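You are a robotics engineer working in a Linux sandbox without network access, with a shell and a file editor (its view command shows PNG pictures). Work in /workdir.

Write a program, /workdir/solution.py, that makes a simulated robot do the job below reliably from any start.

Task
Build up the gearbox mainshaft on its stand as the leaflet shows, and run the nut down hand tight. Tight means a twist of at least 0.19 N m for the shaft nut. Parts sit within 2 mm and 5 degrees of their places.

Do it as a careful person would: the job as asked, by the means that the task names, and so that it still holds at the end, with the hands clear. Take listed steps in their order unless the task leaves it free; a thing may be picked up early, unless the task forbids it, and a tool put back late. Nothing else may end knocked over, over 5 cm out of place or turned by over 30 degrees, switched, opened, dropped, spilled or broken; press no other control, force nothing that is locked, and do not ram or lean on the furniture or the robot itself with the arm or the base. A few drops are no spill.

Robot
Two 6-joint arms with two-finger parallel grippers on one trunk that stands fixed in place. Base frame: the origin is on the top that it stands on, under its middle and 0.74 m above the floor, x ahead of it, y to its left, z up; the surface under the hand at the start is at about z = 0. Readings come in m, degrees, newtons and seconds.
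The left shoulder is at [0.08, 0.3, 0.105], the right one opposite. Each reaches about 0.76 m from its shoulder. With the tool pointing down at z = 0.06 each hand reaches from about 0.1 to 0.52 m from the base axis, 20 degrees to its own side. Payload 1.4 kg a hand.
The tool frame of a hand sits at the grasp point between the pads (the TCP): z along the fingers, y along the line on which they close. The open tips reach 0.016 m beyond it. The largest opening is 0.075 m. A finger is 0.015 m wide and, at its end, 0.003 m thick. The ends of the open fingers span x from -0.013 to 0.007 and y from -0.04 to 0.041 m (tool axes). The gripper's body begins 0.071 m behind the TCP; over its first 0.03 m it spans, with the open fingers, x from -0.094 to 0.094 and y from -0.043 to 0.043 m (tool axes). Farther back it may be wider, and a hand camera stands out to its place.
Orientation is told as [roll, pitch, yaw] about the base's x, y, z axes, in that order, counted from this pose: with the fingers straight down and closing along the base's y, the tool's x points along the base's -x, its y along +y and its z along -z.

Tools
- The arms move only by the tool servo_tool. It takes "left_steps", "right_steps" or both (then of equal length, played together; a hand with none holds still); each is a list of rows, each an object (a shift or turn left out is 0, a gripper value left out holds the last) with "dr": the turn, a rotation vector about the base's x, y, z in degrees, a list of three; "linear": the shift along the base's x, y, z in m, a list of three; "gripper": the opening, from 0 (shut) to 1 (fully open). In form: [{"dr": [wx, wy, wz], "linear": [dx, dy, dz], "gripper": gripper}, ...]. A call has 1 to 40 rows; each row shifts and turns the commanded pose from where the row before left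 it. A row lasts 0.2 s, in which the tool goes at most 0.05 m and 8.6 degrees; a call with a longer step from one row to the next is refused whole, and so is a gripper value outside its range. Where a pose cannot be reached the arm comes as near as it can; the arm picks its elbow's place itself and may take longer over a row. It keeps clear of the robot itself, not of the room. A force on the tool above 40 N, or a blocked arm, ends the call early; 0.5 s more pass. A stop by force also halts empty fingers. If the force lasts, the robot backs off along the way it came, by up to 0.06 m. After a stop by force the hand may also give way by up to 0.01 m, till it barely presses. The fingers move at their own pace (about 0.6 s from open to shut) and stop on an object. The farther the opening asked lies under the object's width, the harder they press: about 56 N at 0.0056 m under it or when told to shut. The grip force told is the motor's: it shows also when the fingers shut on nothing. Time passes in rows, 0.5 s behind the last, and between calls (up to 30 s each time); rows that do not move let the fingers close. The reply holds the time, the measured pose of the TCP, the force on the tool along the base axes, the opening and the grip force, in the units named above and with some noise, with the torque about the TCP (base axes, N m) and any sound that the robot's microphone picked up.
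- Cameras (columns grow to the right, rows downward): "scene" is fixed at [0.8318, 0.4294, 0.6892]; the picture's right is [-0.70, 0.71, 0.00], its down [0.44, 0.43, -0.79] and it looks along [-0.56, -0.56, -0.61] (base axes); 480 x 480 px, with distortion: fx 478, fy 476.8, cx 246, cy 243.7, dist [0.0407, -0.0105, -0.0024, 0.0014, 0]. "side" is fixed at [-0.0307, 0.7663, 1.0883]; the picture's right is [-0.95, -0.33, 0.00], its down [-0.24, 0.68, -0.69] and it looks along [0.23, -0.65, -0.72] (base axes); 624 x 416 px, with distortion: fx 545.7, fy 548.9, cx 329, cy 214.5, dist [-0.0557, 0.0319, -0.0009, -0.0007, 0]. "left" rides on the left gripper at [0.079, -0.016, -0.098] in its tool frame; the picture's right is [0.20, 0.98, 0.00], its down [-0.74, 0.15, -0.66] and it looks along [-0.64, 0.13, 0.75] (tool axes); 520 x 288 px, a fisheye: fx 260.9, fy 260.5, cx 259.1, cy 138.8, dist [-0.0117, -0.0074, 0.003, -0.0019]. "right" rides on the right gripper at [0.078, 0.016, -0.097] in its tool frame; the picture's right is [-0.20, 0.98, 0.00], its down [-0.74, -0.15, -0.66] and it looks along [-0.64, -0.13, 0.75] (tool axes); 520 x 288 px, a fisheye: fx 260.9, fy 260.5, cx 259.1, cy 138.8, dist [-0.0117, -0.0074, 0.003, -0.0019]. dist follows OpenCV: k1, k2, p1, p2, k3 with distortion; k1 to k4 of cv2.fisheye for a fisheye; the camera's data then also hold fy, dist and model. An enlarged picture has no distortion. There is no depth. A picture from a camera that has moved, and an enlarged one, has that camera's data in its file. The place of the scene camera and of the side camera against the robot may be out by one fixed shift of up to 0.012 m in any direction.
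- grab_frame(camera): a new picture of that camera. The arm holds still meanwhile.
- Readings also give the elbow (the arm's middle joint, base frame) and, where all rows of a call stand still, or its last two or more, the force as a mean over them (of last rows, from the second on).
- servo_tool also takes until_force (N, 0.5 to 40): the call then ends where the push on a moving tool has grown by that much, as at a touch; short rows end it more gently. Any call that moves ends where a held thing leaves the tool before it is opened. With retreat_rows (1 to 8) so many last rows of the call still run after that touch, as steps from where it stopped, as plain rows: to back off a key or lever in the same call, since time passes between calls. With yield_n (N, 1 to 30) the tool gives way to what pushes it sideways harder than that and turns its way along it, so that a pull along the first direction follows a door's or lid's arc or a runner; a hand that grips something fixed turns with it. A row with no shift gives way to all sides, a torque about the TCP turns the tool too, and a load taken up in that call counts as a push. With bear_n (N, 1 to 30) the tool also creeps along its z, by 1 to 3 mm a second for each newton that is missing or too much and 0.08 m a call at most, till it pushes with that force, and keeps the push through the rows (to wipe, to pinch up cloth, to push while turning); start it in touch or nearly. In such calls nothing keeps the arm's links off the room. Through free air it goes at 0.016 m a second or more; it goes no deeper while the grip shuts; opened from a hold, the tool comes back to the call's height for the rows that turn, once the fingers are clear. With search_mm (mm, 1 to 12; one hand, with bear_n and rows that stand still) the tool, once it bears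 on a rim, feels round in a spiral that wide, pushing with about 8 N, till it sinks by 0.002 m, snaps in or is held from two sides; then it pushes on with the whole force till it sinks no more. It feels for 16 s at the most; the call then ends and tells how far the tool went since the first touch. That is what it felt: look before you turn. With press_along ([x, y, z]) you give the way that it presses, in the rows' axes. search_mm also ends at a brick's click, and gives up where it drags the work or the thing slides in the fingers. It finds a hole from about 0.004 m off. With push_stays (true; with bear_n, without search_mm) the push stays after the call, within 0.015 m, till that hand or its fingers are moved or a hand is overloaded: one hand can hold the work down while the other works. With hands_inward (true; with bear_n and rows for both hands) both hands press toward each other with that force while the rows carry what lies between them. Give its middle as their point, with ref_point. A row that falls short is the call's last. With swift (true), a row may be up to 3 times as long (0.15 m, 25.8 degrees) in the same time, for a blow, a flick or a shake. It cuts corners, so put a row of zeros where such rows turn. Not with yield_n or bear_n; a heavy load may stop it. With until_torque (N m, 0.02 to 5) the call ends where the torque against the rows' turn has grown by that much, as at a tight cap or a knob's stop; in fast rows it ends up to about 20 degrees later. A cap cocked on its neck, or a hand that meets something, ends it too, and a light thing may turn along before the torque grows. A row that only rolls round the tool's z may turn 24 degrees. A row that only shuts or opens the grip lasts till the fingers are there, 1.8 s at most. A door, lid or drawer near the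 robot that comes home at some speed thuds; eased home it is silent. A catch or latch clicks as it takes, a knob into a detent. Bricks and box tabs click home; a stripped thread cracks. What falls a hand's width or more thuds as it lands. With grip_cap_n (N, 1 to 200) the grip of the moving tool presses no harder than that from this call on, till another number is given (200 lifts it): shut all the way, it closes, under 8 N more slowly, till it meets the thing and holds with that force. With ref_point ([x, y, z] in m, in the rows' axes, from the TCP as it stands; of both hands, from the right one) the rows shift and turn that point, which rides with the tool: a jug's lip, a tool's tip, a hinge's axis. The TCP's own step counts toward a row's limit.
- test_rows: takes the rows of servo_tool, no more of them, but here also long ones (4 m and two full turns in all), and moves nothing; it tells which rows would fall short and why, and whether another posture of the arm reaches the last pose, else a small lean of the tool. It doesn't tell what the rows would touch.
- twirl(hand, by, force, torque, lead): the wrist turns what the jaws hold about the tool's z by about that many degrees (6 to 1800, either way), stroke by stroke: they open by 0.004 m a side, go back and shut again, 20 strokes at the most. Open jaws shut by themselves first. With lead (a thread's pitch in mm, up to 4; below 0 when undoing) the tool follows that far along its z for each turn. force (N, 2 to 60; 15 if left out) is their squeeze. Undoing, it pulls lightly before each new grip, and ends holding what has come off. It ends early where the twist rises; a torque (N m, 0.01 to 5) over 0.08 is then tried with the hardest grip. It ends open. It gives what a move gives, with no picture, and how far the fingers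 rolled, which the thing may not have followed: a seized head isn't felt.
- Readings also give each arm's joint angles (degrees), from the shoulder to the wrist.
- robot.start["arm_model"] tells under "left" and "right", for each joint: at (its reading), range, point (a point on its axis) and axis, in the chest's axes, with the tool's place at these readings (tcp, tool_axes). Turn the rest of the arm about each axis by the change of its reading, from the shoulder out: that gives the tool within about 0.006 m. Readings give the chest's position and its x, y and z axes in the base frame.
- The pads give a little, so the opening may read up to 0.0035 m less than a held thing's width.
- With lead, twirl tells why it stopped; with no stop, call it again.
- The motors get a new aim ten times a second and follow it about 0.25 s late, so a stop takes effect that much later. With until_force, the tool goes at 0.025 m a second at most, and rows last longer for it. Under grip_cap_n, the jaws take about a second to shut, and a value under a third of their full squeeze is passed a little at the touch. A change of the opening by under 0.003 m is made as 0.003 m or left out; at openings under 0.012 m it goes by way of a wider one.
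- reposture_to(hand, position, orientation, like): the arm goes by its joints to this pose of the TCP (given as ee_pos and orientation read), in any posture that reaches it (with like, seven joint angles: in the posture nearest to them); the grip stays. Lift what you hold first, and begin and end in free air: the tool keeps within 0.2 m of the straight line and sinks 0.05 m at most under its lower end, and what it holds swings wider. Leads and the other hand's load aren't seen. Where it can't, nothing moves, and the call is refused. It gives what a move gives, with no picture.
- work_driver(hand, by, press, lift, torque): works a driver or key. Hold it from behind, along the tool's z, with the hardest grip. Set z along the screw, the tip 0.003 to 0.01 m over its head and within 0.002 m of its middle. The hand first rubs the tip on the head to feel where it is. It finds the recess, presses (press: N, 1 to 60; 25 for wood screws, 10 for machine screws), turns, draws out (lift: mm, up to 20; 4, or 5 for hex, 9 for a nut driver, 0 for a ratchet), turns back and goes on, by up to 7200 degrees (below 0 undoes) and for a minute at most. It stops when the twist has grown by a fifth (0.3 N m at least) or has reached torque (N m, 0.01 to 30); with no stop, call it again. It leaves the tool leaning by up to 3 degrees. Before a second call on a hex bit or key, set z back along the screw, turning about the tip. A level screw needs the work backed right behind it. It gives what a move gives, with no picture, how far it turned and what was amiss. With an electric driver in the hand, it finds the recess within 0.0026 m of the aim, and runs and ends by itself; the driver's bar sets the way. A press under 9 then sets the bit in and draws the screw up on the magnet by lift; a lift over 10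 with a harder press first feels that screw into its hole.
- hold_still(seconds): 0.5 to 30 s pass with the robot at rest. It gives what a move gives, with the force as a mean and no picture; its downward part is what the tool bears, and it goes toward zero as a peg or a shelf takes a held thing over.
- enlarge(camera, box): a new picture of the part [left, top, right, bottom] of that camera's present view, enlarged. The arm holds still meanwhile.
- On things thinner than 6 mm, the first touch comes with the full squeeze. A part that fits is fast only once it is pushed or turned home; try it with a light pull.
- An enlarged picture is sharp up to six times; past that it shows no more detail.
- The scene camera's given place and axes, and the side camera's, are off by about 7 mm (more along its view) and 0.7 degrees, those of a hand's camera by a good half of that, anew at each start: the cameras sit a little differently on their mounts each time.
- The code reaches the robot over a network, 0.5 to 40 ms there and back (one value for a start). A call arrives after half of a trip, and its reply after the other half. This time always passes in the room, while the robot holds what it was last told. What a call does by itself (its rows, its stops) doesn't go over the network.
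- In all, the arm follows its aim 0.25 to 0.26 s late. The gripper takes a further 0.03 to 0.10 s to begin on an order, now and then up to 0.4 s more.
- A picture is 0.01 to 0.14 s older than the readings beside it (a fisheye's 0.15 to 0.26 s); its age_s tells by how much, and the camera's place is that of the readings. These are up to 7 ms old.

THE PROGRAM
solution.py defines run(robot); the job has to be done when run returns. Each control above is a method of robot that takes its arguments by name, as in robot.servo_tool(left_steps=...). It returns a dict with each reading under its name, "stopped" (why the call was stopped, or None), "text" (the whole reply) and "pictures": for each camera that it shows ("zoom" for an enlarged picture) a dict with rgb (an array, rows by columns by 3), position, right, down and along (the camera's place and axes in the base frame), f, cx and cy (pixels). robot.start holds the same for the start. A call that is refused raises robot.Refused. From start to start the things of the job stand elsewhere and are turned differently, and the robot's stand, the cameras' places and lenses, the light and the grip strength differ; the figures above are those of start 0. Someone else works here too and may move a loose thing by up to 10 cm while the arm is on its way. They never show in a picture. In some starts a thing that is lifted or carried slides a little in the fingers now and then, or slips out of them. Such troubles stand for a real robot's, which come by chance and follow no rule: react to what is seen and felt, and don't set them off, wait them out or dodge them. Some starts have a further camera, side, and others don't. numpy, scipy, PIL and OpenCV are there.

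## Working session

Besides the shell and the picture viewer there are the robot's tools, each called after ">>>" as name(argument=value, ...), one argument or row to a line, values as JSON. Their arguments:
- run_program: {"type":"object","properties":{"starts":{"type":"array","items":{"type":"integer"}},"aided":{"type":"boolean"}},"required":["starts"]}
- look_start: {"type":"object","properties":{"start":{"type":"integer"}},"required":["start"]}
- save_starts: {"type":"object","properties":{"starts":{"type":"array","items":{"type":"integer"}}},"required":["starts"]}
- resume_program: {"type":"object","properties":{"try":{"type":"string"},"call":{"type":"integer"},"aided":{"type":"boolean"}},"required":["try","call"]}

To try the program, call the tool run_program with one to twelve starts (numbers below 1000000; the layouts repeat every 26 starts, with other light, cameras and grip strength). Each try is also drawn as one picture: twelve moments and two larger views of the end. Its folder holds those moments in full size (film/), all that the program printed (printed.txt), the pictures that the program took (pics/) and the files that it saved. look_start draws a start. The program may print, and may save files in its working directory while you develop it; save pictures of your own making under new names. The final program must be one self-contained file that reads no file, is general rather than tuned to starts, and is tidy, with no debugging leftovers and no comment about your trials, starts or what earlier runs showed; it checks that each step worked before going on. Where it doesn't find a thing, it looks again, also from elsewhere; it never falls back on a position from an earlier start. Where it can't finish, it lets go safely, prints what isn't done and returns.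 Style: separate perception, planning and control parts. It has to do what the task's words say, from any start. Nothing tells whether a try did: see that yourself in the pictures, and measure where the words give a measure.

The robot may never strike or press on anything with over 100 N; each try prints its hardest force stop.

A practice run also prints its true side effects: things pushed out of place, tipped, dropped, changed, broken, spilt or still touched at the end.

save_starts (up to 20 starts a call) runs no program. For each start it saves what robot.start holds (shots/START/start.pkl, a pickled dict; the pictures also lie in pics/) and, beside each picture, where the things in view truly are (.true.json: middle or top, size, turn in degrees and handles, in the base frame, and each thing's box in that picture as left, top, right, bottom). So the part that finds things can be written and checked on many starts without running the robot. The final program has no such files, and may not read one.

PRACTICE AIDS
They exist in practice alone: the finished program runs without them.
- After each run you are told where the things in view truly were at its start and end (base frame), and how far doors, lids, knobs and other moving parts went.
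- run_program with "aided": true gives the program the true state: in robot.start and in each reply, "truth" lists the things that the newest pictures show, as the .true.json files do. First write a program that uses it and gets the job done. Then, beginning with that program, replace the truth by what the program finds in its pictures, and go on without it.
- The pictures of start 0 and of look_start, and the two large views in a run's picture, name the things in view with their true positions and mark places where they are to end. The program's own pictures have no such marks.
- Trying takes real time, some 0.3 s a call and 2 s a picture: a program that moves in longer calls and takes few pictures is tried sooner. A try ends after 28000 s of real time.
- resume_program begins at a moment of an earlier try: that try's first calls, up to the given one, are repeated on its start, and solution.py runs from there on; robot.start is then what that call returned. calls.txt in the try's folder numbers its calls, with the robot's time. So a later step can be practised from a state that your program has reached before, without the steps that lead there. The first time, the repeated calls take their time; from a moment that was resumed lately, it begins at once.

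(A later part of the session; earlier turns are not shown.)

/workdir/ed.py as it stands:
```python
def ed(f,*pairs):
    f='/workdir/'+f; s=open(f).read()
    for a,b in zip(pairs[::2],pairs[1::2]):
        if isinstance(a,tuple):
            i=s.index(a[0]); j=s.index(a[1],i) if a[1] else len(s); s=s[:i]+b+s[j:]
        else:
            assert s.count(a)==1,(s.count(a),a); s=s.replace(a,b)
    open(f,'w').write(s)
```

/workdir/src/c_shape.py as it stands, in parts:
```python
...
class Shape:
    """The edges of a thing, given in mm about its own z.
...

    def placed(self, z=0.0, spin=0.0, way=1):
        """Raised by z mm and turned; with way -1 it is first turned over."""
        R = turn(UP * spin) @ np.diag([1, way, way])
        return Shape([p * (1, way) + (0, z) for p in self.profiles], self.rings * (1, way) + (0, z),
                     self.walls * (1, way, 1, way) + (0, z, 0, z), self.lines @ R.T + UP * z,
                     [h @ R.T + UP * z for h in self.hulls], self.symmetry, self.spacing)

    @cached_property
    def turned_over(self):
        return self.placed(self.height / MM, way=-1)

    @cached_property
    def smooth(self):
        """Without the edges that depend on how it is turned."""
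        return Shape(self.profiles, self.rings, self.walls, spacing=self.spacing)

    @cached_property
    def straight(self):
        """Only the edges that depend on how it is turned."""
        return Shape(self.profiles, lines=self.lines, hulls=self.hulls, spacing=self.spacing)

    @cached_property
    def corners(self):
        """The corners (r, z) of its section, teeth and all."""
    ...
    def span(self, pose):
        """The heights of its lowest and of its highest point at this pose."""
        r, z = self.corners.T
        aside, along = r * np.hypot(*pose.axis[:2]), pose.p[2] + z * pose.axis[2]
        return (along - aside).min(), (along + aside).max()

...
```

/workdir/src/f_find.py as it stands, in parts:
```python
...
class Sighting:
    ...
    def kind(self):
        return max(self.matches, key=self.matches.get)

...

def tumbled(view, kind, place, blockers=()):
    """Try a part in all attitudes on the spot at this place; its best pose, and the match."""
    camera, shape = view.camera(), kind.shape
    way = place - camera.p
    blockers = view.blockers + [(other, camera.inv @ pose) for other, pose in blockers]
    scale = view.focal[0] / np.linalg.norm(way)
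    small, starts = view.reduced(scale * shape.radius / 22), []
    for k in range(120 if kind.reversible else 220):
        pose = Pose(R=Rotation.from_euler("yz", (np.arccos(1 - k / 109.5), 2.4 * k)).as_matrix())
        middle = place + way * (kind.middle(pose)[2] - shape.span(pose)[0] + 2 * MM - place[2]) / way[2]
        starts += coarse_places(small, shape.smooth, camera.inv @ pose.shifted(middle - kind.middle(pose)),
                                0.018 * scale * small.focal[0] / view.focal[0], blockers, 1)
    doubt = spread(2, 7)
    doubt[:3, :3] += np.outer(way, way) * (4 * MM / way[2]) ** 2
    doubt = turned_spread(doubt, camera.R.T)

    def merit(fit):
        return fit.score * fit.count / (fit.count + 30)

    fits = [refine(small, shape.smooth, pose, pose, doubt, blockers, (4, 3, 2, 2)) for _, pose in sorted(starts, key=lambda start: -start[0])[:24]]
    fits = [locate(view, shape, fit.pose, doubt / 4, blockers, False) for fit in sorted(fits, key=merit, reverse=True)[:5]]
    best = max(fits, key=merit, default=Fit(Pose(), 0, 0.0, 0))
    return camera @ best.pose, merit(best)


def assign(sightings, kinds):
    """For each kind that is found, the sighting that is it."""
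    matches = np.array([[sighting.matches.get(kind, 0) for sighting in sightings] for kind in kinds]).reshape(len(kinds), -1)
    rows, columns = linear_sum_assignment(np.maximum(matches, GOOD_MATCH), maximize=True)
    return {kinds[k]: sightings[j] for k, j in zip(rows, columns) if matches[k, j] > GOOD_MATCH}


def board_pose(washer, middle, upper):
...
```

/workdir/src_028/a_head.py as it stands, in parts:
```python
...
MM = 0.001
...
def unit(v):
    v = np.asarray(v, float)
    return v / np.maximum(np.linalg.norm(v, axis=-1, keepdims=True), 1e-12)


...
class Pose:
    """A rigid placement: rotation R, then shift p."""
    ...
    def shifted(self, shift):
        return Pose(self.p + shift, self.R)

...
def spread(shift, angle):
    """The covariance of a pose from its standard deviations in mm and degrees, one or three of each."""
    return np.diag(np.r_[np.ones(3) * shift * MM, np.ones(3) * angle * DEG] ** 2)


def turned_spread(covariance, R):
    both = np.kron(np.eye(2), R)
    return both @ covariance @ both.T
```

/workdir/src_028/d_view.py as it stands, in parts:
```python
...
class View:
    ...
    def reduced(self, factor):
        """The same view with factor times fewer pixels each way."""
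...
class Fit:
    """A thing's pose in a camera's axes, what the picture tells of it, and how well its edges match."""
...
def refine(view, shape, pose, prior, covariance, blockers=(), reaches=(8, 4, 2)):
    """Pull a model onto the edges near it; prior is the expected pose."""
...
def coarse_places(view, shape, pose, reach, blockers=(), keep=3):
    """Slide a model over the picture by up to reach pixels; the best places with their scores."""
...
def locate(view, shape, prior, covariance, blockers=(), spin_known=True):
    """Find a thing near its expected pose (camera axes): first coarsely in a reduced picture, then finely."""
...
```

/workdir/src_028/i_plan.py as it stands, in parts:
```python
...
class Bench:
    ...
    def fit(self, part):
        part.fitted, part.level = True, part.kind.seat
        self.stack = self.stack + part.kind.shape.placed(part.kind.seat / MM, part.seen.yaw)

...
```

View /workdir/v/a.png

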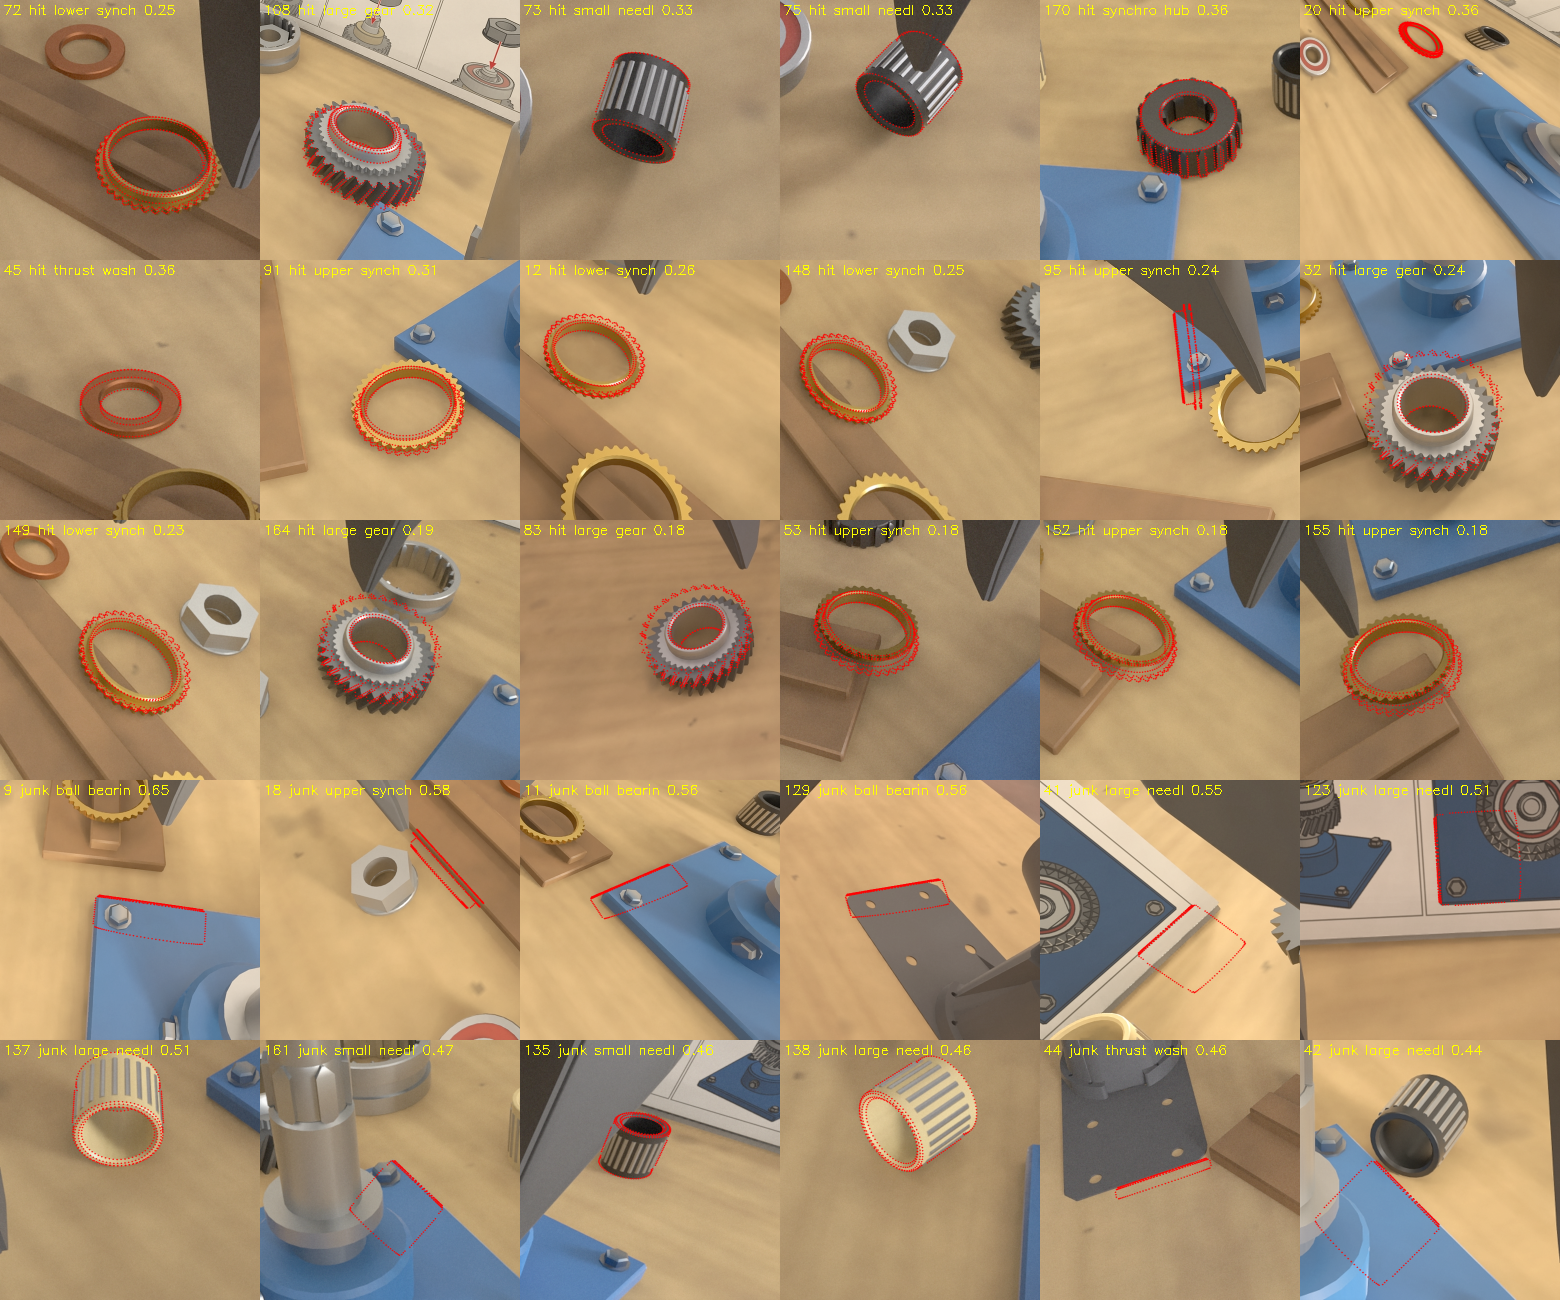

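```bash
cd /workdir && cat > e4.py <<'E'
from ed import ed
ed('src/f_find.py',
('def tumbled','def assign('),'''def tumbled(view, kind, place, blockers=()):
    """Try a part in all attitudes on the spot at this place; its best pose, and the match. Edge on, any straight edge would match."""
    camera, shape = view.camera(), kind.shape
    way = place - camera.p
    blockers = view.blockers + [(other, camera.inv @ pose) for other, pose in blockers]
    small = view.reduced(view.focal[0] * shape.radius / np.linalg.norm(way) / 26)
    doubt = spread(2, 7)
    doubt[:3, :3] += np.outer(way, way) * (4 * MM / way[2]) ** 2
    doubt = turned_spread(doubt, camera.R.T)

    def facing(pose):
        return abs(pose.axis @ unit(kind.middle(pose))) > 0.25

    def merit(fit):
        return facing(fit.pose) * fit.score * fit.count / (fit.count + 30)

    def lying(k):
        pose = Pose(R=Rotation.from_euler("yz", (np.arccos(1 - k / 120), 2.4 * k)).as_matrix())
        middle = place + way * (kind.middle(pose)[2] - shape.span(pose)[0] + 2 * MM - place[2]) / way[2]
        return camera.inv @ pose.shifted(middle - kind.middle(pose))

    finals = [Fit(lying(0), np.zeros((6, 6)), 0.0, 0)]
    for half in [range(0, 125)] + [range(116, 241)] * (not kind.reversible):
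        starts = [start for pose in filter(facing, map(lying, half))
                  for start in coarse_places(small, shape.blunt, pose, 0.018 * small.focal[0] / np.linalg.norm(way), blockers, 1)]
        fits = [refine(small, shape.blunt, pose, pose, doubt, blockers, (4, 3, 2, 2)) for _, pose in sorted(starts, key=lambda start: -start[0])[:16]]
        finals += [locate(view, shape, fit.pose, doubt / 4, blockers, False) for fit in sorted(fits, key=merit, reverse=True)[:3]]
    best = max(finals, key=merit)
    return camera @ best.pose, merit(best)


''')
ed('src/c_shape.py','''    @cached_property
    def straight(self):''','''    @cached_property
    def blunt(self):
        """As it looks from afar: with circles for its toothed rims."""
        ends = self.lines[abs(self.lines[:, 0, 2] - self.lines[:, 1, 2]) < 0.01].reshape(-1, 3)
        rims = [(np.hypot(*ends[ends[:, 2] == z, :2].T).mean(), z) for z in set(ends[:, 2])]
        return Shape(self.profiles, [*self.rings, *rims], self.walls, spacing=self.spacing)

    @cached_property
    def straight(self):''')
E
python3 e4.py; OMP_NUM_THREADS=1 OPENBLAS_NUM_THREADS=1 python3 t50.py
```

```text
175 131.44071173667908
good 94 [0.26 0.39 0.5  0.56 0.62 0.75 0.78]
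bad 5 [0.1  0.1  0.1  0.13 0.21 0.22 0.23]
junk 76 [0.01 0.06 0.09 0.11 0.15 0.23 0.51]
tilt err [0.3766 0.8028 1.8522] z err [-10.6283  -1.4676  -0.1243   0.8781   2.9032]
```

View /workdir/v/a.png

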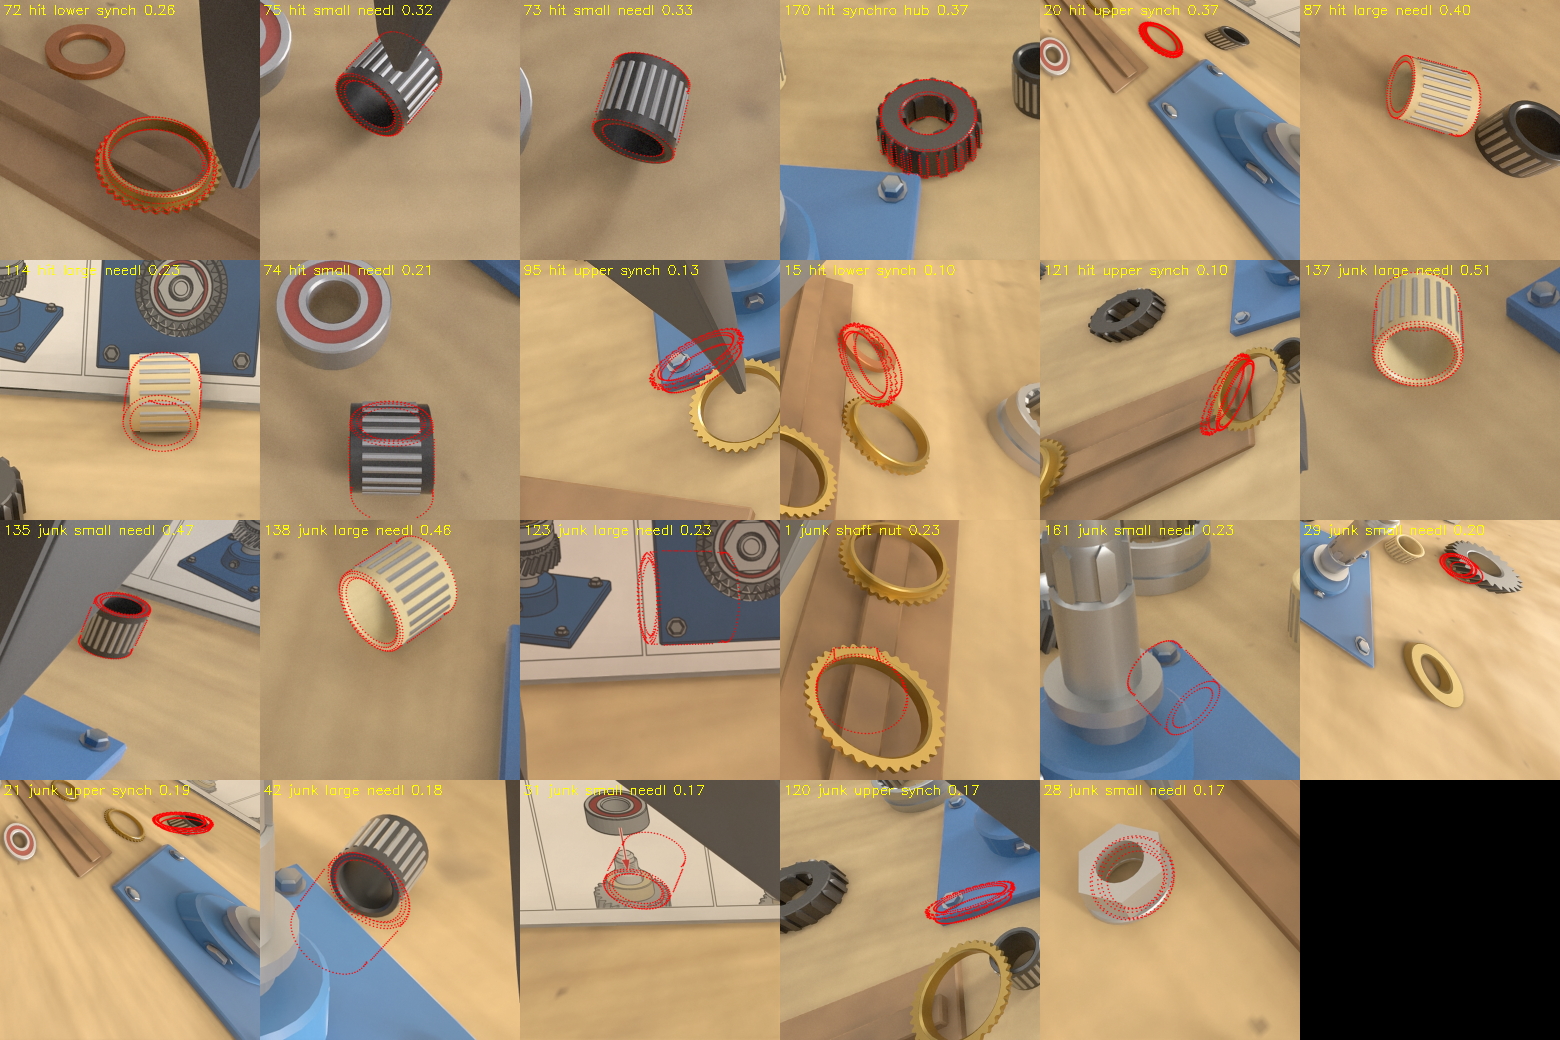

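```bash
cd /workdir && grep -B9 "did not close" runs/029_*/trace.txt | cut -c10-190
```

```text
start111/trace.txt-  183s #180 visit left True [160.  126.8 110. ]
start111/trace.txt-  183s #184 LANDED selector sleeve []
start111/trace.txt-  183s #184 fetching [420.6  79.5   0. ] right facing=58.6 lean=25.0 cost=3.0 opening=51.0 
start111/trace.txt-  191s #187 grip 51.0 F[-0.2  0.  -1. ] T[0.04, 0.03, 0.03] w51.0
start111/trace.txt-  197s #191 loose_part shaft nut 0.40 [425.3  75.3   0.1] off [ 4.7 -4.2  0.1] tilt 0.3
start111/trace.txt-  200s #194 loose_part shaft nut 0.39 [424.4  76.2  -0.6] off [-1.   0.9 -0.6] tilt 0.3
start111/trace.txt-  205s #202 settle True n=8 [1.1 1.3 1. ] mm [-0.1  0.  -0.1] deg
start111/trace.txt-  214s #214 settle False n=10 [1.1 2.7 3.4] mm [ 1.9 -1.4  0. ] deg
start111/trace.txt-  216s #215 grip 0.0 F[-5.  -4.3 26.5] T[-0.02, 0.13, -0.01] w0.0
start111/trace.txt:  216s #215 T the fingers did not close on the shaft nut

start116/trace.txt-  312s #346 visit right True [ 260. -300.  110.]
start116/trace.txt-  312s #350 LANDED spacer []
start116/trace.txt-  312s #350 fetching [ 305.7 -366.5    0. ] right facing=-15.1 lean=25.0 cost=0.1 opening=61.9 
start116/trace.txt-  313s #351 grip 61.9 F[ 0.3 -0.7  1.4] T[-0.01, 0.0, -0.01] w61.7
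start116/trace.txt-  318s #358 loose_part synchro hub 0.27 [ 300.6 -364.5    0.3] off [-5.   2.   0.3] tilt 0.2
start116/trace.txt-  324s #361 loose_part synchro hub 0.26 [ 302.5 -364.7    0.4] off [ 1.9 -0.2  0.4] tilt 0.2
start116/trace.txt-  328s #366 settle True n=5 [ 0.2  0.8 -0.7] mm [ 0.3 -0.5  0.3] deg
start116/trace.txt-  330s #369 settle True n=1 [ 0.5 -0.1  0.1] mm [ 0.2 -0.   0.1] deg
start116/trace.txt-  332s #370 grip 0.0 F[-0.4  0.5  4.9] T[-0.04, 0.12, 0.05] w55.5
start116/trace.txt:  332s #370 T the fingers did not close on the synchro hub
start116/trace.txt-  332s #370 fetching [268.4 225.5   0. ] right facing=88.1 lean=30.0 cost=3.7 opening=51.0 
start116/trace.txt-  333s #371 grip 51.0 F[0.2 0.  5.2] T[-0.04, 0.09, 0.03] w55.5
start116/trace.txt-  340s #375 loose_part shaft nut 0.65 [262.2 225.9   1. ] off [-6.3  0.4  1. ] tilt 0.4
start116/trace.txt-  342s #378 loose_part shaft nut 0.48 [259.6 227.5   0.2] off [-2.5  1.6  0.2] tilt 0.2
start116/trace.txt-  345s #382 settle True n=4 [ 0.2  0.3 -1.2] mm [-0. -0. -0.] deg
start116/trace.txt-  349s #387 settle True n=3 [-0.2  0.4 -0.1] mm [-0.2  0.1 -0.1] deg
start116/trace.txt-  350s #388 grip 0.0 F[ 0.3 -2.  -2.3] T[0.05, 0.05, 0.08] w55.5
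start116/trace.txt:  350s #388 T the fingers did not close on the shaft nut
```

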